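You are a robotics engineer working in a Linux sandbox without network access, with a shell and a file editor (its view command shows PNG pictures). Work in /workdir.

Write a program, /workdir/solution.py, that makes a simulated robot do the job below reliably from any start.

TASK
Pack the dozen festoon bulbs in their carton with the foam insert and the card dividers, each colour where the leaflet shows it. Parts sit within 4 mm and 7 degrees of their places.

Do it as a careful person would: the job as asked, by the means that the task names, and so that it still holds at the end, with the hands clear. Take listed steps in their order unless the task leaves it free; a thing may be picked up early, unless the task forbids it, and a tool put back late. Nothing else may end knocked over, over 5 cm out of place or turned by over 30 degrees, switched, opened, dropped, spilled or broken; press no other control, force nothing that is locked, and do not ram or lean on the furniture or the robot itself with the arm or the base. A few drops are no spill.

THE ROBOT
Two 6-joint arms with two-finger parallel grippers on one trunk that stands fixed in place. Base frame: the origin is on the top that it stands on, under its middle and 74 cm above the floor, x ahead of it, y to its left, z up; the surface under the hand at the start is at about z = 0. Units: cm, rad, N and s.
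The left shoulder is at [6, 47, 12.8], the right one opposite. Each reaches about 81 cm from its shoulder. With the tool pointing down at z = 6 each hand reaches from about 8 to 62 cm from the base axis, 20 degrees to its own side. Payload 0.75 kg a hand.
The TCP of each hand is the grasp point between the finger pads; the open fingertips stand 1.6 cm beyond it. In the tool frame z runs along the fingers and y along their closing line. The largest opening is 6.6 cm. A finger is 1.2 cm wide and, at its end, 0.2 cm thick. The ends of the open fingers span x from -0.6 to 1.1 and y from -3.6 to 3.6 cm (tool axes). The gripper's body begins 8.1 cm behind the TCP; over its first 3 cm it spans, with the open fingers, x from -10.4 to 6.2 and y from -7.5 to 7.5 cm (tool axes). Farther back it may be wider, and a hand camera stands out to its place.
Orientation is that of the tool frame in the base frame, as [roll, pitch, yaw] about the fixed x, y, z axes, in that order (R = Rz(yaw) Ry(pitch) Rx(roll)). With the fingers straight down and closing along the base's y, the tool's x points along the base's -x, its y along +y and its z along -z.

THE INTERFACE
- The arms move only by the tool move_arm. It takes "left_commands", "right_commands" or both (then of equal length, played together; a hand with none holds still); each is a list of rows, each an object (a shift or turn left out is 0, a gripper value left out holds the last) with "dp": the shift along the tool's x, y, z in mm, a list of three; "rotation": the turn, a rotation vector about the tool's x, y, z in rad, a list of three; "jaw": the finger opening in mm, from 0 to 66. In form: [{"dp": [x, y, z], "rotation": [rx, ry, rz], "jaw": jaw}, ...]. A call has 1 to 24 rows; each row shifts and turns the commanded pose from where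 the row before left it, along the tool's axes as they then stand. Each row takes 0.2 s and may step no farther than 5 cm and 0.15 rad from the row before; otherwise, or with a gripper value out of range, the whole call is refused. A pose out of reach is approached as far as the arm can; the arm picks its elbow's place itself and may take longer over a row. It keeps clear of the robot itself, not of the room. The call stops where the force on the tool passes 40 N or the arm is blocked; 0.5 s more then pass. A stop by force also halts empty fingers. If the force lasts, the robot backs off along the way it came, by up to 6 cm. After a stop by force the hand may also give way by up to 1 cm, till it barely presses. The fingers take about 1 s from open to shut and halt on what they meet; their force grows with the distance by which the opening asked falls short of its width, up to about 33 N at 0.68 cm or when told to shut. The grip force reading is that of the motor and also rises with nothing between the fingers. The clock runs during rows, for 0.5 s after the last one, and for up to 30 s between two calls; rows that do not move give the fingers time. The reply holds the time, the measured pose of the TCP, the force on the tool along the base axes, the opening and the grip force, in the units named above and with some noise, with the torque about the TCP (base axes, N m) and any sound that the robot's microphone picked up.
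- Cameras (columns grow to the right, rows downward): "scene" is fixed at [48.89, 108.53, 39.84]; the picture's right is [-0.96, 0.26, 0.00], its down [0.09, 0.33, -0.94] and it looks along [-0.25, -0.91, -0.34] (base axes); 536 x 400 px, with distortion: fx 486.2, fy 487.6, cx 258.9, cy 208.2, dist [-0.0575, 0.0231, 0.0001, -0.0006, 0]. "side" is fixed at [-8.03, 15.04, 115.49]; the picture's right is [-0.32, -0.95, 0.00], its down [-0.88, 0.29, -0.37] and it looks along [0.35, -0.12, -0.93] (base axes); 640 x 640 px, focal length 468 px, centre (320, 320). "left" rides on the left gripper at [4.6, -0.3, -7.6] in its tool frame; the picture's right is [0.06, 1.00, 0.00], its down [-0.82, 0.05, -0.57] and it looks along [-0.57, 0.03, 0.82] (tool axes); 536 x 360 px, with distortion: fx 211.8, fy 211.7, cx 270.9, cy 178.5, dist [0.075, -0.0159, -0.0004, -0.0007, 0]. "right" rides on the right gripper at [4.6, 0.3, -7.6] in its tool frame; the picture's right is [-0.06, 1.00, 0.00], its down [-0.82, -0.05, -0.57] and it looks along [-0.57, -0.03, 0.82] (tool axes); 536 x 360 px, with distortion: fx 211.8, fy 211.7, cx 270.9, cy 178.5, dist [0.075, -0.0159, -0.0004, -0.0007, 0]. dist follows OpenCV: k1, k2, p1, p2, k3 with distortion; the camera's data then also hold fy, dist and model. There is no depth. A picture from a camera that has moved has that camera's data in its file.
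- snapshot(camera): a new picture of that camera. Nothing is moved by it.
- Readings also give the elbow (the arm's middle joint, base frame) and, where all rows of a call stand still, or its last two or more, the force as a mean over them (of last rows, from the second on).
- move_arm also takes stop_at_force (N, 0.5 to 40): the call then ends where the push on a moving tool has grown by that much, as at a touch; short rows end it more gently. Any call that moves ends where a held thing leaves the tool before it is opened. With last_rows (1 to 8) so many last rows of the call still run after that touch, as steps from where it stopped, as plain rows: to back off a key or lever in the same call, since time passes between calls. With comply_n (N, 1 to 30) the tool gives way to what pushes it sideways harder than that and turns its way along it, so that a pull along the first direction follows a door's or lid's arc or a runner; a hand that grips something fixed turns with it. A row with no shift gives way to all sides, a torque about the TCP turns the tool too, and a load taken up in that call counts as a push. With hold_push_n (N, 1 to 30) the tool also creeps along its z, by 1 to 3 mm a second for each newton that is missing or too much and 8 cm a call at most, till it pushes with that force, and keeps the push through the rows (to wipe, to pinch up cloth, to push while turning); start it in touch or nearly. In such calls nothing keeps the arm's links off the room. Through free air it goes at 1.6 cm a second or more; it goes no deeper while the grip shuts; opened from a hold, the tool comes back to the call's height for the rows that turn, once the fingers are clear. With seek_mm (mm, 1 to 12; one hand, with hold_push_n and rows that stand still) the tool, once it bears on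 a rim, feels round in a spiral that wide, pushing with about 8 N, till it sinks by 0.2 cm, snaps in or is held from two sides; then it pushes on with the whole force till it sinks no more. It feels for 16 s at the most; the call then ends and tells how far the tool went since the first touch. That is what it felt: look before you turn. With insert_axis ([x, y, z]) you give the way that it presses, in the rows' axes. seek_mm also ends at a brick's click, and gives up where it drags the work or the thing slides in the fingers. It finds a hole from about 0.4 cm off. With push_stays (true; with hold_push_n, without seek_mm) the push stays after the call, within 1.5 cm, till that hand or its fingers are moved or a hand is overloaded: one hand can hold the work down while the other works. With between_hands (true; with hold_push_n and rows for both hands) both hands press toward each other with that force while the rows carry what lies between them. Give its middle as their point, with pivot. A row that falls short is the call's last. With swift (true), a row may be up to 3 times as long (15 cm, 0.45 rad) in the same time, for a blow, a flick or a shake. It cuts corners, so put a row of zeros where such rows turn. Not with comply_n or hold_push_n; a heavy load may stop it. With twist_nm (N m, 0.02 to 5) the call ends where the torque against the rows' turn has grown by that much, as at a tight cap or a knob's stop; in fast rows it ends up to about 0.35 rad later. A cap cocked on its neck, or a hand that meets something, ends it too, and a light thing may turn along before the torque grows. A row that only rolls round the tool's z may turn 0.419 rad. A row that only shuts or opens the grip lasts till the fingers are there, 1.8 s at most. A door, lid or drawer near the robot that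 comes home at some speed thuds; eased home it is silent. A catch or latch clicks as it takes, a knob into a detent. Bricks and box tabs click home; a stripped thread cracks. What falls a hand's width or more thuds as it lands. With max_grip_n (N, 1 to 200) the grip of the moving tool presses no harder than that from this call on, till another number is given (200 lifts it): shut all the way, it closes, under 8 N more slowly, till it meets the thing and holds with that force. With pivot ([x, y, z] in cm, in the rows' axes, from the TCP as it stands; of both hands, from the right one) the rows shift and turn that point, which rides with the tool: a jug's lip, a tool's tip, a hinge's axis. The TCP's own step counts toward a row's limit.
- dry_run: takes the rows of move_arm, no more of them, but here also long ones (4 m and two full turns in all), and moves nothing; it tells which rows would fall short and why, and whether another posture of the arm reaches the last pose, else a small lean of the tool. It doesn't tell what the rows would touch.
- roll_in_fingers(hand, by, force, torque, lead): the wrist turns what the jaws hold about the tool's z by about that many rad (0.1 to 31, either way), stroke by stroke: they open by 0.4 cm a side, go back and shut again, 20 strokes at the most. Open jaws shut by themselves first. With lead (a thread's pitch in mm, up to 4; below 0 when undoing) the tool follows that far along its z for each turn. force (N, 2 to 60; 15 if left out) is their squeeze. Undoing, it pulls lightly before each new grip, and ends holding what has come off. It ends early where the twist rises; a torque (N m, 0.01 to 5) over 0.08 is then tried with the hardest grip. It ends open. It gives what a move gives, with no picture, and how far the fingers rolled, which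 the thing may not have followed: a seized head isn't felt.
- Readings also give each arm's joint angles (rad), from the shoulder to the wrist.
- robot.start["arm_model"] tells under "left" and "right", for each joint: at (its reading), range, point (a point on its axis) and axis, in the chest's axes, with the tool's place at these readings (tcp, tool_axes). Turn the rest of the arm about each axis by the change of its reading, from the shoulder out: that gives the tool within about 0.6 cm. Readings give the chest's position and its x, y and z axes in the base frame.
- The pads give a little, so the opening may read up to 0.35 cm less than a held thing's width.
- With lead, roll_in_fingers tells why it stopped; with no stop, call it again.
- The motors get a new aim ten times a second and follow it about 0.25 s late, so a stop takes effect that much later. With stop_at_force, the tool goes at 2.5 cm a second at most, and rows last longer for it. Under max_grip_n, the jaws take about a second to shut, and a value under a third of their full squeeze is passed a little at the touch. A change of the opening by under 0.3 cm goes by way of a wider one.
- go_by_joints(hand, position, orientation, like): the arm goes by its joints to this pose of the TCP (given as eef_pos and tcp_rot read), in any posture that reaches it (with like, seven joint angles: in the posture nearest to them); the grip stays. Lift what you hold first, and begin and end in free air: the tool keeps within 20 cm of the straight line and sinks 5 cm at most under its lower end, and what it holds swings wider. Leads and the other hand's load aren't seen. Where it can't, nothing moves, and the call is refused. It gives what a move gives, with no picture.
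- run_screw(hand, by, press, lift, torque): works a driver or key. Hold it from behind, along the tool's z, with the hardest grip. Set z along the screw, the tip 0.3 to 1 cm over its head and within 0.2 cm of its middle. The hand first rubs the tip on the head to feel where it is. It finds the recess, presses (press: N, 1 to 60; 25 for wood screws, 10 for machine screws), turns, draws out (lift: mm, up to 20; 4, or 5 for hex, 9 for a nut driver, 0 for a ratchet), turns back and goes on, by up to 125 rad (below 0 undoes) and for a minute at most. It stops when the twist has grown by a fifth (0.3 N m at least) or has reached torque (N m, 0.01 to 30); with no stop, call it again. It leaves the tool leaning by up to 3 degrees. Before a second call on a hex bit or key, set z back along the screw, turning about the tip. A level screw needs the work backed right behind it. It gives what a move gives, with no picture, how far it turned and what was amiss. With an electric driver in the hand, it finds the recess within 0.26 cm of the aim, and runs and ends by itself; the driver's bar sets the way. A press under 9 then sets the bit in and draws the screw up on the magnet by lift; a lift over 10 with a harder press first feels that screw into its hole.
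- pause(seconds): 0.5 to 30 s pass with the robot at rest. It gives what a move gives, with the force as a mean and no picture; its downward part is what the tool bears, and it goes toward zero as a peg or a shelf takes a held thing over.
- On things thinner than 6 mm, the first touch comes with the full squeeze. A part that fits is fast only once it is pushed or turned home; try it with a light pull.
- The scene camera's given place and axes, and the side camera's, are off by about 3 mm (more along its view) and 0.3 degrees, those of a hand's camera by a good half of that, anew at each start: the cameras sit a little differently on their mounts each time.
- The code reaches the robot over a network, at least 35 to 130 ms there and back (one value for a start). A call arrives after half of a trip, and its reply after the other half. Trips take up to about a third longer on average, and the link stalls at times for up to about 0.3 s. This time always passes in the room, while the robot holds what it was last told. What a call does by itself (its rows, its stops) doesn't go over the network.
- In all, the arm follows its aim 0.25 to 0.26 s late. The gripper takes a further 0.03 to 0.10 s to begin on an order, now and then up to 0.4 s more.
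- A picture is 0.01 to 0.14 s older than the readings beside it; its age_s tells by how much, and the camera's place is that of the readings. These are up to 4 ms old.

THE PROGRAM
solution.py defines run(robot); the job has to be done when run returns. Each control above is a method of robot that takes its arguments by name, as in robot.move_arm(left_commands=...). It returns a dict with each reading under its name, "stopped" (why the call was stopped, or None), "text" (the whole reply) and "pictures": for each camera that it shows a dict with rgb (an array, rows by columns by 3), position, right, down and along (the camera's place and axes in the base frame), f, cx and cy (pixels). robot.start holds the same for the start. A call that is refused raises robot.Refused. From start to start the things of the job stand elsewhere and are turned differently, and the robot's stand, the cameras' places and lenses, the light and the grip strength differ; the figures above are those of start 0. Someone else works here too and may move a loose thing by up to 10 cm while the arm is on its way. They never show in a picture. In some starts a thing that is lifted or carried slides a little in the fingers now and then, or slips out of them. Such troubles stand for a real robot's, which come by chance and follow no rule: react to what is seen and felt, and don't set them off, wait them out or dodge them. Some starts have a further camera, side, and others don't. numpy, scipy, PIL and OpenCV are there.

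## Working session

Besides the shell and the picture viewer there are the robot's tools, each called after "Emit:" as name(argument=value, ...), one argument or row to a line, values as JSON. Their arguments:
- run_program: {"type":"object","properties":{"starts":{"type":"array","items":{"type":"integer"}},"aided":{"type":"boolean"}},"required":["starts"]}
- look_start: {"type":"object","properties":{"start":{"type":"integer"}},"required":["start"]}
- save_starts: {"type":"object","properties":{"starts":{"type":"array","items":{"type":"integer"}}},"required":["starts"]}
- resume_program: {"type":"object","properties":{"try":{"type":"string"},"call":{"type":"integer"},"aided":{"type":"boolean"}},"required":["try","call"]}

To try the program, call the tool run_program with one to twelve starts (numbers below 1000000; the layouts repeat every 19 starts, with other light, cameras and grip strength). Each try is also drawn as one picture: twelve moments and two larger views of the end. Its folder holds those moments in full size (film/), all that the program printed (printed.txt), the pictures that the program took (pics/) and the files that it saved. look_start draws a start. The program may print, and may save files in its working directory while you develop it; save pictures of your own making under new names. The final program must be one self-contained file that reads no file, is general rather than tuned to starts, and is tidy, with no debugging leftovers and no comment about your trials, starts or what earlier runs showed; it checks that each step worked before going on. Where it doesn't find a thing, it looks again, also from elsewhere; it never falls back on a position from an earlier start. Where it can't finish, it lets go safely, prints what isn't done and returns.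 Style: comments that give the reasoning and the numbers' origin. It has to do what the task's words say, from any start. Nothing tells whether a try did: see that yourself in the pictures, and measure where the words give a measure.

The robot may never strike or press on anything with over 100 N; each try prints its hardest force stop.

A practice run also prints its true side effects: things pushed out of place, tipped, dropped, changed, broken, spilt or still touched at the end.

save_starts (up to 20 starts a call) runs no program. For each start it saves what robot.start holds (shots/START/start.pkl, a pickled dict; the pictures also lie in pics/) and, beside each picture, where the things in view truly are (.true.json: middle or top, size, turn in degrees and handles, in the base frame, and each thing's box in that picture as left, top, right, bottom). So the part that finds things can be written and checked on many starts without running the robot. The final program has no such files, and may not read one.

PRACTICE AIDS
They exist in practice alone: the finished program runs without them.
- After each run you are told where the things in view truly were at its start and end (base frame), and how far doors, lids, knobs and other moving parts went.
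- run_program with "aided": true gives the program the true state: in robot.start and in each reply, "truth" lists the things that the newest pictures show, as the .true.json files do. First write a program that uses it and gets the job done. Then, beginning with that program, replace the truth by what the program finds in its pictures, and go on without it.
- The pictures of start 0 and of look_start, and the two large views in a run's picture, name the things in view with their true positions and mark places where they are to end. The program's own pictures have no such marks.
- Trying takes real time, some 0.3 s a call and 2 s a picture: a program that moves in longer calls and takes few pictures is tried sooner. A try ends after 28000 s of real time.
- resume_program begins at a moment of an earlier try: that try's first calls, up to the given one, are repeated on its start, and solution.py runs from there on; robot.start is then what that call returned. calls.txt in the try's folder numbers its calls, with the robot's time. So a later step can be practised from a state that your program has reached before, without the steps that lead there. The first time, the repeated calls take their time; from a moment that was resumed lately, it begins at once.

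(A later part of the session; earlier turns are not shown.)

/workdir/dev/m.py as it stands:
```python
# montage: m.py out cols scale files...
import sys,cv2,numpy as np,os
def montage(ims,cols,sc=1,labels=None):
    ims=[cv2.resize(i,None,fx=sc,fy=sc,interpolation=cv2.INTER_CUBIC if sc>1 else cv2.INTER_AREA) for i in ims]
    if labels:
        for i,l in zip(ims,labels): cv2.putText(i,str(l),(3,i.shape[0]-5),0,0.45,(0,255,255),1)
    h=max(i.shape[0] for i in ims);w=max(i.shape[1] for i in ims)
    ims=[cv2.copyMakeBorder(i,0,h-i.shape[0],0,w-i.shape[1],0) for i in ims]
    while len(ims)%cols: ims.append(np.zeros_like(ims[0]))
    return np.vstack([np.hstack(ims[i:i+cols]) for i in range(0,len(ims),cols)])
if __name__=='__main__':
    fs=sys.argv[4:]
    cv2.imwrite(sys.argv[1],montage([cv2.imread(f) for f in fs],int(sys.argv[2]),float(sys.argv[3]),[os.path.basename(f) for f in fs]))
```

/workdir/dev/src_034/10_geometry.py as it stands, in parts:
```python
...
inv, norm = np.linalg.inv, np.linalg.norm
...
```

Emit:
run_program(
  starts=[223,224,225,226,227,228,229,230,231,232,233,234],
)

```text
start 223: the program ran to its end; ended at 1360 s after 812 calls; force stops 0; side effects: none; picture: runs/034_start223/film.png
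truly, at the start (base frame, cm): foam insert middle [43.8, 52.1, 1.3], turned 32.0 degrees; long divider middle [36.0, 19.6, 3.5], turned 0.0 degrees; long divider middle [36.0, 16.0, 3.5], turned 0.0 degrees; short divider middle [36.0, 30.4, 3.0], turned 0.0 degrees; short divider middle [36.0, 26.8, 3.0], turned 0.0 degrees; short divider middle [36.0, 23.2, 3.0], turned 0.0 degrees; red festoon bulb middle [34.5, -19.2, 3.9], turned -94.0 degrees; yellow festoon bulb middle [41.8, -19.0, 3.9], turned -11.0 degrees; green festoon bulb middle [7.1, -30.9, 3.9], turned 106.0 degrees; blue festoon bulb middle [8.1, -21.3, 3.9], turned 15.0 degrees; green festoon bulb middle [47.7, -50.0, 3.9], turned 132.0 degrees; blue festoon bulb middle [52.2, -30.1, 3.9], turned -153.0 degrees; red festoon bulb middle [17.5, -18.5, 3.9], turned -178.0 degrees; yellow festoon bulb middle [16.3, -6.1, 3.9], turned 137.0 degrees; yellow festoon bulb middle [15.4, -46.5, 4.3], turned 13.0 degrees; red festoon bulb middle [29.9, -48.8, 3.9], turned 23.0 degrees
truly, at the end (base frame, cm): foam insert middle [36.0, -2.1, 1.7], turned -89.0 degrees; long divider middle [32.9, -2.2, 4.6], turned -90.0 degrees; long divider middle [39.0, -2.2, 4.6], turned -90.0 degrees; short divider middle [35.9, 3.9, 5.1], turned 0.0 degrees; short divider middle [35.9, -2.2, 5.1], turned 0.0 degrees; short divider middle [36.0, -8.3, 5.1], turned -180.0 degrees; red festoon bulb middle [42.0, 7.0, 4.3], turned -94.0 degrees; yellow festoon bulb middle [36.0, -11.1, 4.3], turned -109.0 degrees; green festoon bulb middle [29.9, -11.2, 4.3], turned -146.0 degrees; blue festoon bulb middle [29.9, -5.3, 4.3], turned 6.0 degrees; green festoon bulb middle [42.2, -5.1, 4.3], turned -178.0 degrees; blue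 festoon bulb middle [35.9, 1.0, 4.3], turned -127.0 degrees; red festoon bulb middle [29.9, 0.9, 4.3], turned -111.0 degrees; yellow festoon bulb middle [42.0, 1.0, 4.3], turned 105.0 degrees; yellow festoon bulb middle [29.8, 6.9, 4.3], turned -11.0 degrees; red festoon bulb middle [35.9, -5.1, 4.3], turned 74.0 degrees
The carton is packed.

start 224: the program ran to its end; ended at 1744 s after 924 calls; force stops 0; side effects: none; picture: runs/034_start224/film.png
truly, at the start (base frame, cm): foam insert middle [31.8, 40.2, 1.3], turned 10.0 degrees; long divider middle [36.0, 14.6, 3.5], turned 0.0 degrees; long divider middle [36.0, 11.0, 3.5], turned 0.0 degrees; short divider middle [36.0, 25.4, 3.0], turned 0.0 degrees; short divider middle [36.0, 21.8, 3.0], turned 0.0 degrees; short divider middle [36.0, 18.2, 3.0], turned 0.0 degrees; red festoon bulb middle [12.8, -38.5, 4.3], turned -87.0 degrees; yellow festoon bulb middle [16.0, -50.6, 4.2], turned 115.0 degrees; green festoon bulb middle [43.8, -52.7, 3.9], turned 19.0 degrees; blue festoon bulb middle [47.7, -44.2, 4.3], turned -129.0 degrees; green festoon bulb middle [24.9, -52.5, 3.9], turned 180.0 degrees; blue festoon bulb middle [51.3, -54.3, 3.9], turned -37.0 degrees; red festoon bulb middle [16.1, -18.8, 3.9], turned 169.0 degrees; yellow festoon bulb middle [65.9, -37.4, 3.9], turned -175.0 degrees; yellow festoon bulb middle [49.9, -21.5, 3.9], turned -118.0 degrees; red festoon bulb middle [16.9, -8.4, 3.9], turned -56.0 degrees
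truly, at the end (base frame, cm): foam insert middle [35.8, -7.1, 1.7], turned -90.0 degrees; long divider middle [32.7, -7.1, 4.6], turned -90.0 degrees; long divider middle [38.8, -7.2, 4.6], turned -90.0 degrees; short divider middle [35.8, -1.1, 5.1], turned 0.0 degrees; short divider middle [35.8, -7.2, 5.1], turned -180.0 degrees; short divider middle [35.8, -13.3, 5.1], turned 180.0 degrees; red festoon bulb middle [29.6, -4.2, 4.3], turned 57.0 degrees; yellow festoon bulb middle [29.8, 2.0, 4.3], turned -11.0 degrees; green festoon bulb middle [35.7, 2.0, 4.3], turned 74.0 degrees; blue festoon bulb middle [35.7, -4.1, 4.3], turned -87.0 degrees; green festoon bulb middle [29.6, -16.2, 4.3], turned 11.0 degrees; blue festoon bulb middle [41.8, -16.3, 4.3], turned -75.0 degrees; red festoon bulb middle [35.8, -10.1, 4.3], turned 146.0 degrees; yellow festoon bulb middle [42.0, -4.0, 4.3], turned -142.0 degrees; yellow festoon bulb middle [35.6, -16.3, 4.3], turned 105.0 degrees; red festoon bulb middle [41.9, 2.0, 4.3], turned -83.0 degrees
Trying again: the red bulb is not where it was.
Trying again: there is no room to grip the red bulb.
Trying again: there is no room to grip the red bulb.
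Trying again: there is no room to grip the red bulb.
Trying again: there is no room to grip the red bulb.
The carton is packed.

start 225: the program ran to its end; ended at 1277 s after 764 calls; force stops 0; side effects: none; picture: runs/034_start225/film.png
truly, at the start (base frame, cm): foam insert middle [33.7, 51.0, 1.3], turned 128.0 degrees; long divider middle [36.0, 19.6, 3.5], turned 0.0 degrees; long divider middle [36.0, 16.0, 3.5], turned 0.0 degrees; short divider middle [36.0, 30.4, 3.0], turned 0.0 degrees; short divider middle [36.0, 26.8, 3.0], turned 0.0 degrees; short divider middle [36.0, 23.2, 3.0], turned 0.0 degrees; red festoon bulb middle [32.2, -51.1, 3.9], turned -180.0 degrees; yellow festoon bulb middle [16.8, -11.7, 3.9], turned -97.0 degrees; green festoon bulb middle [60.0, -44.4, 3.9], turned 146.0 degrees; blue festoon bulb middle [22.1, -31.1, 3.9], turned 16.0 degrees; green festoon bulb middle [68.4, -25.3, 3.9], turned 73.0 degrees; blue festoon bulb middle [14.3, -38.9, 4.3], turned 108.0 degrees; red festoon bulb middle [39.1, -51.6, 3.9], turned 63.0 degrees; yellow festoon bulb middle [34.1, -32.0, 4.3], turned 59.0 degrees; yellow festoon bulb middle [29.1, -19.0, 3.9], turned 59.0 degrees; red festoon bulb middle [19.4, -3.6, 3.9], turned -2.0 degrees
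truly, at the end (base frame, cm): foam insert middle [35.8, -2.1, 1.7], turned -90.0 degrees; long divider middle [32.7, -2.1, 4.6], turned -90.0 degrees; long divider middle [38.8, -2.1, 4.6], turned -90.0 degrees; short divider middle [35.8, 4.0, 5.1], turned -1.0 degrees; short divider middle [35.8, -2.1, 5.1], turned 0.0 degrees; short divider middle [35.8, -8.3, 5.1], turned 180.0 degrees; red festoon bulb middle [41.8, 7.1, 4.3], turned -124.0 degrees; yellow festoon bulb middle [29.6, 7.0, 4.3], turned -34.0 degrees; green festoon bulb middle [41.9, -5.1, 4.3], turned -169.0 degrees; blue festoon bulb middle [35.6, 0.9, 4.3], turned -10.0 degrees; green festoon bulb middle [29.7, -11.4, 4.3], turned -10.0 degrees; blue festoon bulb middle [29.6, -5.3, 4.3], turned -169.0 degrees; red festoon bulb middle [35.8, -5.1, 4.3], turned 117.0 degrees; yellow festoon bulb middle [35.7, -11.3, 4.3], turned -11.0 degrees; yellow festoon bulb middle [41.8, 0.8, 4.3], turned 56.0 degrees; red festoon bulb middle [29.6, 0.8, 4.3], turned 58.0 degrees
The carton is packed.

start 226: the program ran to its end; ended at 1290 s after 775 calls; force stops 0; side effects: none; picture: runs/034_start226/film.png
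truly, at the start (base frame, cm): foam insert middle [34.2, 48.7, 1.3], turned -27.0 degrees; long divider middle [36.0, 19.6, 3.5], turned 0.0 degrees; long divider middle [36.0, 16.0, 3.5], turned 0.0 degrees; short divider middle [36.0, 30.4, 3.0], turned 0.0 degrees; short divider middle [36.0, 26.8, 3.0], turned 0.0 degrees; short divider middle [36.0, 23.2, 3.0], turned 0.0 degrees; red festoon bulb middle [17.4, -21.9, 3.9], turned -28.0 degrees; yellow festoon bulb middle [13.9, -38.6, 4.3], turned 15.0 degrees; green festoon bulb middle [34.1, -50.6, 3.9], turned -175.0 degrees; blue festoon bulb middle [52.7, -42.6, 3.9], turned 11.0 degrees; green festoon bulb middle [52.2, -34.6, 3.9], turned -96.0 degrees; blue festoon bulb middle [13.5, -31.4, 3.9], turned 18.0 degrees; red festoon bulb middle [19.1, -47.4, 3.9], turned -29.0 degrees; yellow festoon bulb middle [47.0, -19.4, 3.9], turned -31.0 degrees; yellow festoon bulb middle [18.1, -5.8, 3.9], turned -151.0 degrees; red festoon bulb middle [16.0, -14.2, 3.9], turned -75.0 degrees
truly, at the end (base frame, cm): foam insert middle [35.8, -2.2, 1.7], turned 90.0 degrees; long divider middle [32.8, -2.0, 4.6], turned -90.0 degrees; long divider middle [38.9, -2.0, 4.6], turned -90.0 degrees; short divider middle [35.8, 4.1, 5.1], turned 1.0 degrees; short divider middle [35.8, -2.0, 5.1], turned 1.0 degrees; short divider middle [35.9, -8.1, 5.1], turned -179.0 degrees; red festoon bulb middle [35.8, -5.4, 4.3], turned -79.0 degrees; yellow festoon bulb middle [29.6, 7.0, 4.3], turned 72.0 degrees; green festoon bulb middle [29.7, -11.4, 4.3], turned -34.0 degrees; blue festoon bulb middle [41.9, -11.2, 4.3], turned -36.0 degrees; green festoon bulb middle [42.0, -5.2, 4.3], turned -65.0 degrees; blue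 festoon bulb middle [29.7, -5.1, 4.3], turned -57.0 degrees; red festoon bulb middle [29.7, 0.8, 4.3], turned -102.0 degrees; yellow festoon bulb middle [35.8, -11.3, 4.3], turned -124.0 degrees; yellow festoon bulb middle [41.9, 0.9, 4.3], turned 179.0 degrees; red festoon bulb middle [42.0, 6.9, 4.3], turned -101.0 degrees
The carton is packed.

start 227: the program ran to its end; ended at 1170 s after 740 calls; force stops 0; side effects: none; picture: runs/034_start227/film.png
truly, at the start (base frame, cm): foam insert middle [32.8, 49.3, 1.3], turned 44.0 degrees; long divider middle [36.0, 19.6, 3.5], turned 0.0 degrees; long divider middle [36.0, 16.0, 3.5], turned 0.0 degrees; short divider middle [36.0, 30.4, 3.0], turned 0.0 degrees; short divider middle [36.0, 26.8, 3.0], turned 0.0 degrees; short divider middle [36.0, 23.2, 3.0], turned 0.0 degrees; red festoon bulb middle [53.1, -38.2, 3.9], turned 161.0 degrees; yellow festoon bulb middle [16.6, -28.4, 3.9], turned -65.0 degrees; green festoon bulb middle [42.4, -49.2, 3.9], turned -108.0 degrees; blue festoon bulb middle [60.2, -26.9, 3.9], turned -179.0 degrees; green festoon bulb middle [40.9, -32.0, 4.3], turned -82.0 degrees; blue festoon bulb middle [8.2, -30.7, 3.9], turned -63.0 degrees; red festoon bulb middle [27.3, -32.0, 4.3], turned 12.0 degrees; yellow festoon bulb middle [30.4, -19.6, 3.9], turned -25.0 degrees; yellow festoon bulb middle [30.5, -50.4, 3.9], turned -54.0 degrees; red festoon bulb middle [22.6, -2.8, 3.9], turned -98.0 degrees
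truly, at the end (base frame, cm): foam insert middle [35.8, -2.2, 1.7], turned -90.0 degrees; long divider middle [32.8, -2.2, 4.6], turned -90.0 degrees; long divider middle [38.9, -2.1, 4.6], turned -90.0 degrees; short divider middle [35.8, 4.0, 5.1], turned 0.0 degrees; short divider middle [35.9, -2.1, 5.1], turned 0.0 degrees; short divider middle [35.9, -8.2, 5.1], turned -180.0 degrees; red festoon bulb middle [41.9, 6.9, 4.3], turned -168.0 degrees; yellow festoon bulb middle [29.7, 7.0, 4.3], turned -56.0 degrees; green festoon bulb middle [35.7, 6.9, 4.3], turned -56.0 degrees; blue festoon bulb middle [42.1, -11.4, 4.3], turned 116.0 degrees; green festoon bulb middle [29.8, -11.4, 4.3], turned 124.0 degrees; blue festoon bulb middle [29.8, -5.3, 4.3], turned 109.0 degrees; red festoon bulb middle [35.8, -5.1, 4.3], turned 22.0 degrees; yellow festoon bulb middle [41.8, 0.9, 4.3], turned -31.0 degrees; yellow festoon bulb middle [35.8, -11.2, 4.3], turned -100.0 degrees; red festoon bulb middle [29.7, 1.0, 4.3], turned 11.0 degrees
The carton is packed.

start 228: the program ran to its end; ended at 1168 s after 729 calls; force stops 0; side effects: none; picture: runs/034_start228/film.png
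truly, at the start (base frame, cm): foam insert middle [38.5, 52.2, 1.3], turned 163.0 degrees; long divider middle [31.0, 24.6, 3.5], turned 0.0 degrees; long divider middle [31.0, 21.0, 3.5], turned 0.0 degrees; short divider middle [31.0, 35.4, 3.0], turned 0.0 degrees; short divider middle [31.0, 31.8, 3.0], turned 0.0 degrees; short divider middle [31.0, 28.2, 3.0], turned 0.0 degrees; red festoon bulb middle [22.3, -34.2, 4.3], turned 90.0 degrees; yellow festoon bulb middle [20.8, -43.0, 3.9], turned 1.0 degrees; green festoon bulb middle [41.5, -43.0, 3.9], turned 172.0 degrees; blue festoon bulb middle [55.9, -23.5, 3.9], turned 120.0 degrees; green festoon bulb middle [10.7, -7.8, 3.9], turned 179.0 degrees; blue festoon bulb middle [47.3, -32.6, 3.9], turned 39.0 degrees; red festoon bulb middle [33.3, -44.3, 3.9], turned 79.0 degrees; yellow festoon bulb middle [5.2, -30.0, 3.9], turned -33.0 degrees; yellow festoon bulb middle [7.4, -15.5, 3.9], turned -114.0 degrees; red festoon bulb middle [15.8, 9.6, 3.9], turned -91.0 degrees
truly, at the end (base frame, cm): foam insert middle [31.0, 3.2, 1.7], turned -90.0 degrees; long divider middle [28.0, 3.2, 4.6], turned -90.0 degrees; long divider middle [34.1, 3.2, 4.6], turned -90.0 degrees; short divider middle [31.0, 9.3, 5.1], turned 0.0 degrees; short divider middle [31.1, 3.2, 5.1], turned 0.0 degrees; short divider middle [31.1, -2.9, 5.1], turned 0.0 degrees; red festoon bulb middle [25.0, 6.2, 4.3], turned 110.0 degrees; yellow festoon bulb middle [25.0, 12.3, 4.3], turned -10.0 degrees; green festoon bulb middle [37.3, 0.2, 4.3], turned -146.0 degrees; blue festoon bulb middle [25.0, 0.2, 4.3], turned 154.0 degrees; green festoon bulb middle [30.9, 12.3, 4.3], turned 144.0 degrees; blue festoon bulb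 middle [37.2, -5.9, 4.3], turned -26.0 degrees; red festoon bulb middle [37.1, 12.5, 4.3], turned 122.0 degrees; yellow festoon bulb middle [31.0, -5.8, 4.3], turned 38.0 degrees; yellow festoon bulb middle [37.2, 6.2, 4.3], turned 159.0 degrees; red festoon bulb middle [31.0, 0.1, 4.3], turned -110.0 degrees
The carton is packed.

start 229: the program ran to its end; ended at 1097 s after 693 calls; force stops 0; side effects: none; picture: runs/034_start229/film.png
truly, at the start (base frame, cm): foam insert middle [36.9, 49.0, 1.3], turned -170.0 degrees; long divider middle [36.0, 24.6, 3.5], turned 0.0 degrees; long divider middle [36.0, 21.0, 3.5], turned 0.0 degrees; short divider middle [36.0, 35.4, 3.0], turned 0.0 degrees; short divider middle [36.0, 31.8, 3.0], turned 0.0 degrees; short divider middle [36.0, 28.2, 3.0], turned 0.0 degrees; red festoon bulb middle [16.4, -9.4, 3.9], turned 27.0 degrees; yellow festoon bulb middle [34.1, -34.2, 4.3], turned 137.0 degrees; green festoon bulb middle [15.3, -29.9, 3.9], turned -162.0 degrees; blue festoon bulb middle [61.1, -30.3, 3.9], turned 9.0 degrees; green festoon bulb middle [46.5, -45.5, 3.9], turned 161.0 degrees; blue festoon bulb middle [53.4, -29.2, 3.9], turned 164.0 degrees; red festoon bulb middle [29.6, -14.7, 3.9], turned 103.0 degrees; yellow festoon bulb middle [34.1, -27.0, 4.3], turned 59.0 degrees; yellow festoon bulb middle [6.8, -6.7, 3.9], turned -5.0 degrees; red festoon bulb middle [17.9, -37.1, 3.9], turned -12.0 degrees
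truly, at the end (base frame, cm): foam insert middle [35.8, 2.8, 1.7], turned 90.0 degrees; long divider middle [32.9, 2.8, 4.6], turned -90.0 degrees; long divider middle [39.0, 2.8, 4.6], turned -90.0 degrees; short divider middle [35.9, 8.9, 5.1], turned 0.0 degrees; short divider middle [35.9, 2.8, 5.1], turned 0.0 degrees; short divider middle [35.9, -3.3, 5.1], turned 0.0 degrees; red festoon bulb middle [41.9, 11.9, 4.3], turned -152.0 degrees; yellow festoon bulb middle [35.7, -6.4, 4.3], turned 54.0 degrees; green festoon bulb middle [29.6, -6.4, 4.3], turned 123.0 degrees; blue festoon bulb middle [29.6, -0.4, 4.3], turned 124.0 degrees; green festoon bulb middle [35.8, 12.0, 4.3], turned -157.0 degrees; blue festoon bulb middle [35.8, 5.9, 4.3], turned -170.0 degrees; red festoon bulb middle [35.7, -0.3, 4.3], turned 96.0 degrees; yellow festoon bulb middle [29.8, 11.6, 4.3], turned 67.0 degrees; yellow festoon bulb middle [41.8, 5.8, 4.3], turned -50.0 degrees; red festoon bulb middle [29.7, 5.8, 4.3], turned -67.0 degrees
The carton is packed.

start 230: the program ran to its end; ended at 1156 s after 738 calls; force stops 0; side effects: none; picture: runs/034_start230/film.png
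truly, at the start (base frame, cm): foam insert middle [32.4, 50.3, 1.3], turned -173.0 degrees; long divider middle [36.0, 24.6, 3.5], turned 0.0 degrees; long divider middle [36.0, 21.0, 3.5], turned 0.0 degrees; short divider middle [36.0, 35.4, 3.0], turned 0.0 degrees; short divider middle [36.0, 31.8, 3.0], turned 0.0 degrees; short divider middle [36.0, 28.2, 3.0], turned 0.0 degrees; red festoon bulb middle [27.3, -34.2, 4.3], turned 90.0 degrees; yellow festoon bulb middle [38.4, -46.4, 3.9], turned 7.0 degrees; green festoon bulb middle [25.1, -42.2, 3.9], turned -53.0 degrees; blue festoon bulb middle [57.0, -23.8, 3.9], turned -148.0 degrees; green festoon bulb middle [40.1, -14.4, 3.9], turned -142.0 degrees; blue festoon bulb middle [61.1, -34.8, 3.9], turned 138.0 degrees; red festoon bulb middle [10.6, -19.0, 3.9], turned -35.0 degrees; yellow festoon bulb middle [56.4, -42.7, 3.9], turned -117.0 degrees; yellow festoon bulb middle [14.7, -33.4, 3.9], turned -162.0 degrees; red festoon bulb middle [46.8, -45.9, 3.9], turned -70.0 degrees
truly, at the end (base frame, cm): foam insert middle [35.8, 2.8, 1.7], turned 90.0 degrees; long divider middle [32.7, 2.8, 4.6], turned -90.0 degrees; long divider middle [38.8, 2.8, 4.6], turned -90.0 degrees; short divider middle [35.8, 8.9, 5.1], turned 0.0 degrees; short divider middle [35.8, 2.8, 5.1], turned 0.0 degrees; short divider middle [35.8, -3.3, 5.1], turned 0.0 degrees; red festoon bulb middle [35.8, -0.4, 4.3], turned 56.0 degrees; yellow festoon bulb middle [41.9, 5.8, 4.3], turned 52.0 degrees; green festoon bulb middle [35.8, 11.8, 4.3], turned 125.0 degrees; blue festoon bulb middle [35.7, 5.7, 4.3], turned -126.0 degrees; green festoon bulb middle [41.9, -0.3, 4.3], turned -143.0 degrees; blue festoon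 bulb middle [41.8, -6.5, 4.3], turned 78.0 degrees; red festoon bulb middle [29.7, 5.7, 4.3], turned 79.0 degrees; yellow festoon bulb middle [35.6, -6.3, 4.3], turned -169.0 degrees; yellow festoon bulb middle [29.5, 11.9, 4.3], turned 79.0 degrees; red festoon bulb middle [41.9, 12.0, 4.3], turned -12.0 degrees
The carton is packed.

start 231: the program ran to its end; ended at 1232 s after 769 calls; force stops 0; side effects: none; picture: runs/034_start231/film.png
truly, at the start (base frame, cm): foam insert middle [37.0, 46.6, 1.3], turned -174.0 degrees; long divider middle [36.0, 19.6, 3.5], turned 0.0 degrees; long divider middle [36.0, 16.0, 3.5], turned 0.0 degrees; short divider middle [36.0, 30.4, 3.0], turned 0.0 degrees; short divider middle [36.0, 26.8, 3.0], turned 0.0 degrees; short divider middle [36.0, 23.2, 3.0], turned 0.0 degrees; red festoon bulb middle [29.0, -45.9, 3.9], turned -60.0 degrees; yellow festoon bulb middle [58.9, -34.6, 3.9], turned -159.0 degrees; green festoon bulb middle [18.6, -39.0, 3.9], turned -175.0 degrees; blue festoon bulb middle [61.0, -46.7, 3.9], turned 162.0 degrees; green festoon bulb middle [18.3, 2.3, 3.9], turned 58.0 degrees; blue festoon bulb middle [47.7, -32.0, 4.3], turned -35.0 degrees; red festoon bulb middle [44.2, -50.7, 3.9], turned 73.0 degrees; yellow festoon bulb middle [10.6, -21.3, 3.9], turned -110.0 degrees; yellow festoon bulb middle [34.1, -24.8, 4.3], turned 106.0 degrees; red festoon bulb middle [27.3, -24.8, 4.3], turned 153.0 degrees
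truly, at the end (base frame, cm): foam insert middle [35.8, -2.1, 1.7], turned 90.0 degrees; long divider middle [32.8, -2.1, 4.6], turned -90.0 degrees; long divider middle [38.9, -2.1, 4.6], turned -90.0 degrees; short divider middle [35.8, 4.0, 5.1], turned 0.0 degrees; short divider middle [35.8, -2.1, 5.1], turned 0.0 degrees; short divider middle [35.8, -8.3, 5.1], turned 180.0 degrees; red festoon bulb middle [29.7, 0.9, 4.3], turned 74.0 degrees; yellow festoon bulb middle [29.8, 7.2, 4.3], turned -140.0 degrees; green festoon bulb middle [29.6, -11.3, 4.3], turned -133.0 degrees; blue festoon bulb middle [35.9, 1.1, 4.3], turned -151.0 degrees; green festoon bulb middle [41.8, -5.1, 4.3], turned 29.0 degrees; blue festoon bulb middle [29.8, -5.1, 4.3], turned 78.0 degrees; red festoon bulb middle [41.9, 7.0, 4.3], turned 123.0 degrees; yellow festoon bulb middle [35.8, -11.1, 4.3], turned 79.0 degrees; yellow festoon bulb middle [42.0, 1.1, 4.3], turned 126.0 degrees; red festoon bulb middle [35.9, -5.1, 4.3], turned 151.0 degrees
Trying again: the yellow bulb is not where it was.
The carton is packed.

start 232: the program ran to its end; ended at 1291 s after 781 calls; force stops 0; side effects: none; picture: runs/034_start232/film.png
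truly, at the start (base frame, cm): foam insert middle [36.0, 47.7, 1.3], turned -146.0 degrees; long divider middle [36.0, 19.6, 3.5], turned 0.0 degrees; long divider middle [36.0, 16.0, 3.5], turned 0.0 degrees; short divider middle [36.0, 30.4, 3.0], turned 0.0 degrees; short divider middle [36.0, 26.8, 3.0], turned 0.0 degrees; short divider middle [36.0, 23.2, 3.0], turned 0.0 degrees; red festoon bulb middle [45.1, -48.2, 3.9], turned -105.0 degrees; yellow festoon bulb middle [26.8, -47.3, 3.9], turned -96.0 degrees; green festoon bulb middle [40.9, -39.2, 4.3], turned -176.0 degrees; blue festoon bulb middle [57.4, -30.3, 3.9], turned 26.0 degrees; green festoon bulb middle [40.9, -32.0, 4.3], turned -82.0 degrees; blue festoon bulb middle [12.5, -29.0, 3.9], turned 180.0 degrees; red festoon bulb middle [27.3, -32.0, 4.3], turned 12.0 degrees; yellow festoon bulb middle [66.7, -42.0, 3.9], turned -36.0 degrees; yellow festoon bulb middle [19.1, -15.0, 3.9], turned -96.0 degrees; red festoon bulb middle [19.3, -28.4, 3.9], turned -166.0 degrees
truly, at the end (base frame, cm): foam insert middle [36.1, -2.1, 1.7], turned 90.0 degrees; long divider middle [33.1, -2.1, 4.6], turned -90.0 degrees; long divider middle [39.2, -2.1, 4.6], turned -90.0 degrees; short divider middle [36.1, 4.0, 5.1], turned 0.0 degrees; short divider middle [36.2, -2.1, 5.1], turned 0.0 degrees; short divider middle [36.2, -8.2, 5.1], turned -180.0 degrees; red festoon bulb middle [30.0, 1.1, 4.3], turned 125.0 degrees; yellow festoon bulb middle [29.9, 7.1, 4.3], turned -79.0 degrees; green festoon bulb middle [36.1, 7.1, 4.3], turned -158.0 degrees; blue festoon bulb middle [36.0, 1.0, 4.3], turned 56.0 degrees; green festoon bulb middle [30.0, -11.2, 4.3], turned -147.0 degrees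; blue festoon bulb middle [30.0, -5.2, 4.3], turned 97.0 degrees; red festoon bulb middle [42.1, 7.2, 4.3], turned 10.0 degrees; yellow festoon bulb middle [36.0, -11.3, 4.3], turned -103.0 degrees; yellow festoon bulb middle [42.2, 1.1, 4.3], turned -121.0 degrees; red festoon bulb middle [36.0, -5.2, 4.3], turned 141.0 degrees
Trying again: the red bulb is not where it was.
Trying again: there is no room to grip the red bulb.
The carton is packed.

start 233: the program ran to its end; ended at 1525 s after 869 calls; force stops 0; side effects: none; picture: runs/034_start233/film.png
truly, at the start (base frame, cm): foam insert middle [35.9, 46.9, 1.3], turned -98.0 degrees; long divider middle [36.0, 19.6, 3.5], turned 0.0 degrees; long divider middle [36.0, 16.0, 3.5], turned 0.0 degrees; short divider middle [36.0, 30.4, 3.0], turned 0.0 degrees; short divider middle [36.0, 26.8, 3.0], turned 0.0 degrees; short divider middle [36.0, 23.2, 3.0], turned 0.0 degrees; red festoon bulb middle [55.9, -50.0, 3.9], turned 112.0 degrees; yellow festoon bulb middle [34.1, -32.0, 4.3], turned -81.0 degrees; green festoon bulb middle [17.3, -14.8, 3.9], turned -50.0 degrees; blue festoon bulb middle [38.6, -45.9, 3.9], turned 54.0 degrees; green festoon bulb middle [20.5, -5.2, 3.9], turned -2.0 degrees; blue festoon bulb middle [7.8, -17.8, 3.9], turned 112.0 degrees; red festoon bulb middle [21.6, -46.5, 1.9], turned 125.0 degrees; yellow festoon bulb middle [8.1, -26.8, 3.9], turned 129.0 degrees; yellow festoon bulb middle [34.1, -24.8, 4.3], turned 106.0 degrees; red festoon bulb middle [28.2, -51.0, 3.9], turned 32.0 degrees
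truly, at the end (base frame, cm): foam insert middle [35.8, -2.1, 1.7], turned 90.0 degrees; long divider middle [32.8, -2.1, 4.6], turned -90.0 degrees; long divider middle [38.8, -2.1, 4.6], turned -90.0 degrees; short divider middle [35.8, 4.0, 5.1], turned 0.0 degrees; short divider middle [35.8, -2.1, 5.1], turned 0.0 degrees; short divider middle [35.8, -8.2, 5.1], turned 180.0 degrees; red festoon bulb middle [41.8, 7.1, 4.3], turned 162.0 degrees; yellow festoon bulb middle [41.9, 0.9, 4.3], turned -64.0 degrees; green festoon bulb middle [29.7, -11.3, 4.3], turned -169.0 degrees; blue festoon bulb middle [29.7, -5.3, 4.3], turned 143.0 degrees; green festoon bulb middle [35.8, 7.1, 4.3], turned -31.0 degrees; blue festoon bulb middle [41.9, -11.2, 4.3], turned -10.0 degrees; red festoon bulb middle [35.8, -5.2, 4.3], turned -24.0 degrees; yellow festoon bulb middle [29.6, 7.1, 4.3], turned -91.0 degrees; yellow festoon bulb middle [35.7, -11.3, 4.3], turned 24.0 degrees; red festoon bulb middle [29.7, 0.8, 4.3], turned -162.0 degrees
Trying again: the blue bulb is not where it was.
Trying again: there is no room to grip the red bulb.
The carton is packed.

start 234: the program ran to its end; ended at 1164 s after 746 calls; force stops 0; side effects: none; picture: runs/034_start234/film.png
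truly, at the start (base frame, cm): foam insert middle [32.2, 53.3, 1.3], turned 105.0 degrees; long divider middle [36.0, 24.6, 3.5], turned 0.0 degrees; long divider middle [36.0, 21.0, 3.5], turned 0.0 degrees; short divider middle [36.0, 35.4, 3.0], turned 0.0 degrees; short divider middle [36.0, 31.8, 3.0], turned 0.0 degrees; short divider middle [36.0, 28.2, 3.0], turned 0.0 degrees; red festoon bulb middle [29.1, -44.4, 3.9], turned 110.0 degrees; yellow festoon bulb middle [8.0, -10.2, 3.9], turned 77.0 degrees; green festoon bulb middle [7.4, -24.4, 3.9], turned 2.0 degrees; blue festoon bulb middle [47.7, -34.2, 4.3], turned -129.0 degrees; green festoon bulb middle [16.7, -10.2, 3.9], turned 87.0 degrees; blue festoon bulb middle [60.8, -18.6, 3.9], turned 171.0 degrees; red festoon bulb middle [18.0, -2.8, 3.9], turned -48.0 degrees; yellow festoon bulb middle [18.8, -34.1, 3.9], turned 97.0 degrees; yellow festoon bulb middle [49.3, -42.0, 3.9], turned -4.0 degrees; red festoon bulb middle [37.9, -46.9, 3.9], turned 168.0 degrees
truly, at the end (base frame, cm): foam insert middle [36.1, 2.9, 1.7], turned -90.0 degrees; long divider middle [33.0, 3.0, 4.6], turned -90.0 degrees; long divider middle [39.1, 3.0, 4.6], turned -90.0 degrees; short divider middle [36.1, 9.2, 5.1], turned 0.0 degrees; short divider middle [36.1, 3.1, 5.1], turned 1.0 degrees; short divider middle [36.1, -3.1, 5.1], turned 0.0 degrees; red festoon bulb middle [29.9, 6.0, 4.3], turned -124.0 degrees; yellow festoon bulb middle [36.0, -6.2, 4.3], turned -57.0 degrees; green festoon bulb middle [30.1, -6.2, 4.3], turned -12.0 degrees; blue festoon bulb middle [42.3, -6.4, 4.3], turned 168.0 degrees; green festoon bulb middle [36.1, 12.1, 4.3], turned 56.0 degrees; blue festoon bulb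 middle [30.0, -0.2, 4.3], turned -80.0 degrees; red festoon bulb middle [42.1, 12.0, 4.3], turned -95.0 degrees; yellow festoon bulb middle [29.9, 12.0, 4.3], turned -56.0 degrees; yellow festoon bulb middle [42.3, 5.8, 4.3], turned 34.0 degrees; red festoon bulb middle [36.0, -0.2, 4.3], turned -146.0 degrees
The carton is packed.
```

```bash
cd /workdir; ls runs/034_start230 | head -20
```

```text
calls.txt
film
film.png
pics
printed.txt
solution.py
```

View /workdir/runs/034_start230/film.png

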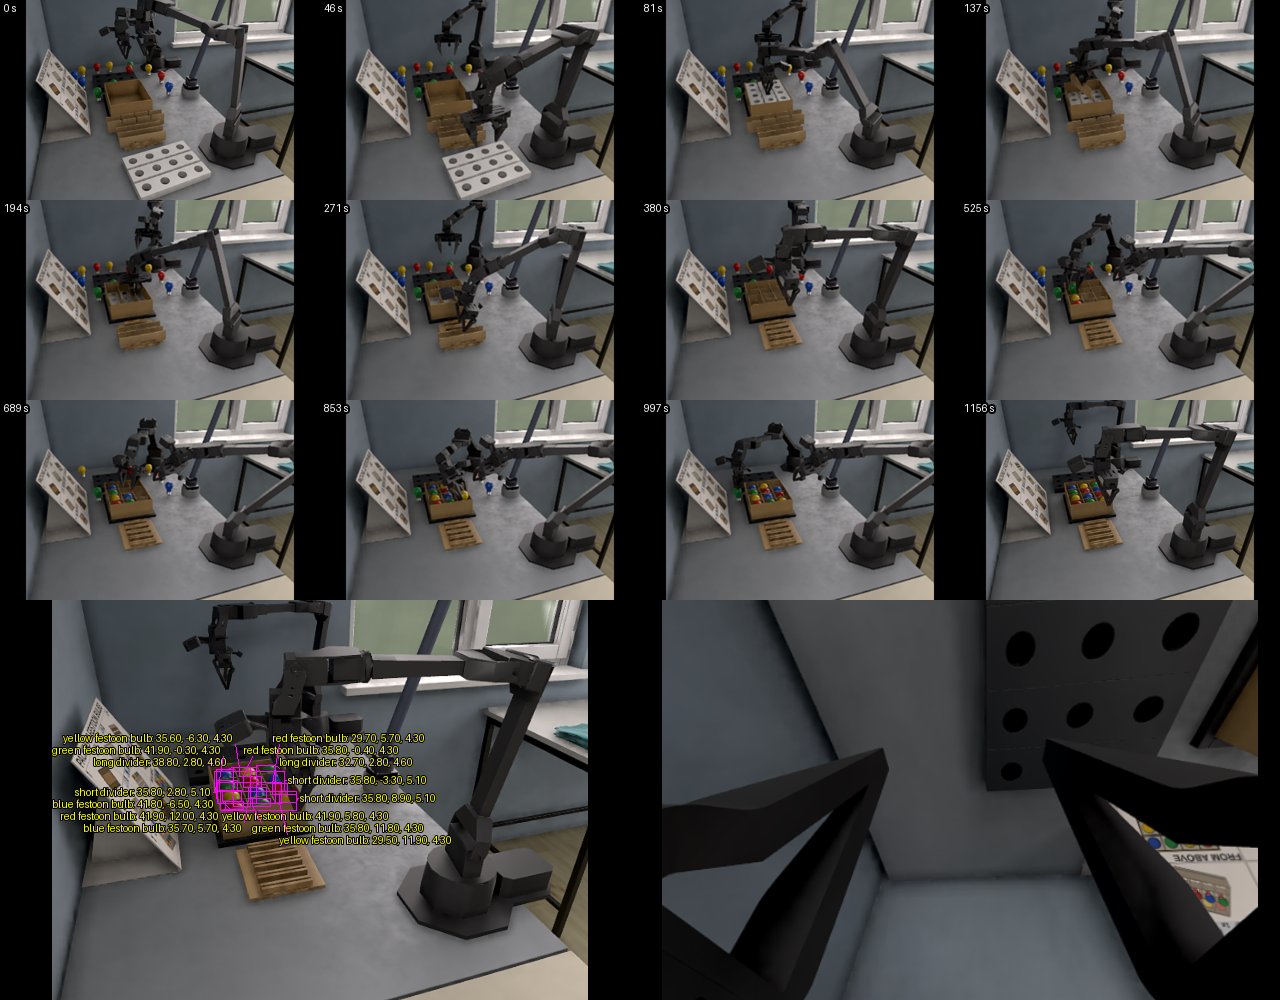

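```bash
cd /workdir; cat > dev/end034.txt <<'EOF'
223 36 -2 F 36.0,-2.1 L 32.9,-2.2 39.0,-2.2 S 35.9,3.9 35.9,-2.2 36.0,-8.3 B R42.0,7.0 Y36.0,-11.1 G29.9,-11.2 B29.9,-5.3 G42.2,-5.1 B35.9,1.0 R29.9,0.9 Y42.0,1.0 Y29.8,6.9 R35.9,-5.1
224 36 -7 F 35.8,-7.1 L 32.7,-7.1 38.8,-7.2 S 35.8,-1.1 35.8,-7.2 35.8,-13.3 B R29.6,-4.2 Y29.8,2.0 G35.7,2.0 B35.7,-4.1 G29.6,-16.2 B41.8,-16.3 R35.8,-10.1 Y42.0,-4.0 Y35.6,-16.3 R41.9,2.0
225 36 -2 F 35.8,-2.1 L 32.7,-2.1 38.8,-2.1 S 35.8,4.0 35.8,-2.1 35.8,-8.3 B R41.8,7.1 Y29.6,7.0 G41.9,-5.1 B35.6,0.9 G29.7,-11.4 B29.6,-5.3 R35.8,-5.1 Y35.7,-11.3 Y41.8,0.8 R29.6,0.8
226 36 -2 F 35.8,-2.2 L 32.8,-2.0 38.9,-2.0 S 35.8,4.1 35.8,-2.0 35.9,-8.1 B R35.8,-5.4 Y29.6,7.0 G29.7,-11.4 B41.9,-11.2 G42.0,-5.2 B29.7,-5.1 R29.7,0.8 Y35.8,-11.3 Y41.9,0.9 R42.0,6.9
227 36 -2 F 35.8,-2.2 L 32.8,-2.2 38.9,-2.1 S 35.8,4.0 35.9,-2.1 35.9,-8.2 B R41.9,6.9 Y29.7,7.0 G35.7,6.9 B42.1,-11.4 G29.8,-11.4 B29.8,-5.3 R35.8,-5.1 Y41.8,0.9 Y35.8,-11.2 R29.7,1.0
228 31 3 F 31.0,3.2 L 28.0,3.2 34.1,3.2 S 31.0,9.3 31.1,3.2 31.1,-2.9 B R25.0,6.2 Y25.0,12.3 G37.3,0.2 B25.0,0.2 G30.9,12.3 B37.2,-5.9 R37.1,12.5 Y31.0,-5.8 Y37.2,6.2 R31.0,0.1
229 36 3 F 35.8,2.8 L 32.9,2.8 39.0,2.8 S 35.9,8.9 35.9,2.8 35.9,-3.3 B R41.9,11.9 Y35.7,-6.4 G29.6,-6.4 B29.6,-0.4 G35.8,12.0 B35.8,5.9 R35.7,-0.3 Y29.8,11.6 Y41.8,5.8 R29.7,5.8
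230 36 3 F 35.8,2.8 L 32.7,2.8 38.8,2.8 S 35.8,8.9 35.8,2.8 35.8,-3.3 B R35.8,-0.4 Y41.9,5.8 G35.8,11.8 B35.7,5.7 G41.9,-0.3 B41.8,-6.5 R29.7,5.7 Y35.6,-6.3 Y29.5,11.9 R41.9,12.0
231 36 -2 F 35.8,-2.1 L 32.8,-2.1 38.9,-2.1 S 35.8,4.0 35.8,-2.1 35.8,-8.3 B R29.7,0.9 Y29.8,7.2 G29.6,-11.3 B35.9,1.1 G41.8,-5.1 B29.8,-5.1 R41.9,7.0 Y35.8,-11.1 Y42.0,1.1 R35.9,-5.1
232 36 -2 F 36.1,-2.1 L 33.1,-2.1 39.2,-2.1 S 36.1,4.0 36.2,-2.1 36.2,-8.2 B R30.0,1.1 Y29.9,7.1 G36.1,7.1 B36.0,1.0 G30.0,-11.2 B30.0,-5.2 R42.1,7.2 Y36.0,-11.3 Y42.2,1.1 R36.0,-5.2
233 36 -2 F 35.8,-2.1 L 32.8,-2.1 38.8,-2.1 S 35.8,4.0 35.8,-2.1 35.8,-8.2 B R41.8,7.1 Y41.9,0.9 G29.7,-11.3 B29.7,-5.3 G35.8,7.1 B41.9,-11.2 R35.8,-5.2 Y29.6,7.1 Y35.7,-11.3 R29.7,0.8
234 36 3 F 36.1,2.9 L 33.0,3.0 39.1,3.0 S 36.1,9.2 36.1,3.1 36.1,-3.1 B R29.9,6.0 Y36.0,-6.2 G30.1,-6.2 B42.3,-6.4 G36.1,12.1 B30.0,-0.2 R42.1,12.0 Y29.9,12.0 Y42.3,5.8 R36.0,-0.2
EOF
cat > dev/meas.py <<'EOF'
import sys, numpy as np
P=6.1; chart="RYGB GBRY YRBG".split()
for line in open(sys.argv[1]):
    w=line.split(); c=np.array([float(w[1]),float(w[2])]); pt=lambda s: np.array([float(v) for v in s.split(',')])
    f=pt(w[4]); cards=[pt(s) for s in w[6:8]+w[9:12]]; bulbs=[(s[0],pt(s[1:])) for s in w[13:]]
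    nomc=[np.array(v) for v in [(-P/2,0),(P/2,0),(0,P),(0,0),(0,-P)]]
    ok=True; rows=[]
    for col,p in bulbs:
        r=int(round(1-(p[0]-c[0])/P)); k=int(round(1.5-(p[1]-c[1])/P)); ok&=chart[r][k]==col
        rows.append(p-np.array([(1-r)*P,(1.5-k)*P]))
    rows=np.array(rows); cs=np.array(cards)-nomc
    carton=c+np.clip(f-c,-0.1,0.1)
    o=lambda a,ref: 10*np.linalg.norm(a-ref,axis=1).max()
    print(w[0],'colours',ok,'foam off',np.round(10*(f-c),1),'| bulbs vs foam %.1f  vs carton~ %.1f  vs nest %.1f | cards vs foam %.1f vs nest %.1f'%(o(rows,f),o(rows,carton),o(rows,c),o(cs,f),o(cs,c)), 'mean bulb-foam',np.round(10*(rows.mean(0)-f),1))
EOF
python3 dev/meas.py dev/end034.txt
fs=""; for s in 223 224 225 226 227 228 229 230 231 232 233 234; do fs="$fs $(ls runs/034_start$s/pics/*_right.png | sort -V | tail -3 | head -1)"; done; echo $fs; python3 dev/m.py /tmp/end034.png 3 1 $fs
```

```text
223 colours True foam off [ 0. -1.] | bulbs vs foam 1.8  vs carton~ 1.8  vs nest 2.7 | cards vs foam 1.4 vs nest 2.2 mean bulb-foam [-0.4  0. ]
224 colours True foam off [-2. -1.] | bulbs vs foam 2.1  vs carton~ 3.0  vs nest 4.3 | cards vs foam 1.1 vs nest 3.2 mean bulb-foam [-0.5 -0.3]
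225 colours True foam off [-2. -1.] | bulbs vs foam 2.1  vs carton~ 3.0  vs nest 4.3 | cards vs foam 1.0 vs nest 2.8 mean bulb-foam [-0.8 -0.6]
226 colours True foam off [-2. -2.] | bulbs vs foam 1.5  vs carton~ 2.7  vs nest 4.0 | cards vs foam 2.2 vs nest 2.0 mean bulb-foam [0.1 0.2]
227 colours True foam off [-2. -2.] | bulbs vs foam 2.1  vs carton~ 2.5  vs nest 3.9 | cards vs foam 1.4 vs nest 2.5 mean bulb-foam [0.2 0.3]
228 colours True foam off [0. 2.] | bulbs vs foam 2.1  vs carton~ 2.5  vs nest 3.5 | cards vs foam 1.0 vs nest 2.2 mean bulb-foam [0.6 0.2]
229 colours True foam off [-2. -2.] | bulbs vs foam 3.6  vs carton~ 4.5  vs nest 5.6 | cards vs foam 1.5 vs nest 2.2 mean bulb-foam [-0.4 -0.7]
230 colours True foam off [-2. -2.] | bulbs vs foam 2.1  vs carton~ 3.4  vs nest 4.7 | cards vs foam 0.5 vs nest 3.2 mean bulb-foam [-0.6 -0.8]
231 colours True foam off [-2. -1.] | bulbs vs foam 1.8  vs carton~ 2.1  vs nest 3.4 | cards vs foam 1.0 vs nest 2.8 mean bulb-foam [0.3 0.6]
232 colours True foam off [ 1. -1.] | bulbs vs foam 1.8  vs carton~ 1.8  vs nest 1.8 | cards vs foam 1.0 vs nest 2.2 mean bulb-foam [-0.5  0.5]
233 colours True foam off [-2. -1.] | bulbs vs foam 1.5  vs carton~ 2.1  vs nest 3.4 | cards vs foam 0.5 vs nest 2.7 mean bulb-foam [-0.3 -0.3]
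234 colours True foam off [ 1. -1.] | bulbs vs foam 1.8  vs carton~ 1.8  vs nest 3.2 | cards vs foam 2.0 vs nest 1.4 mean bulb-foam [-0.2 -0.3]
runs/034_start223/pics/863_right.png runs/034_start224/pics/980_right.png runs/034_start225/pics/815_right.png runs/034_start226/pics/824_right.png runs/034_start227/pics/788_right.png runs/034_start228/pics/777_right.png runs/034_start229/pics/739_right.png runs/034_start230/pics/787_right.png runs/034_start231/pics/819_right.png runs/034_start232/pics/831_right.png runs/034_start233/pics/922_right.png runs/034_start234/pics/794_right.png
```

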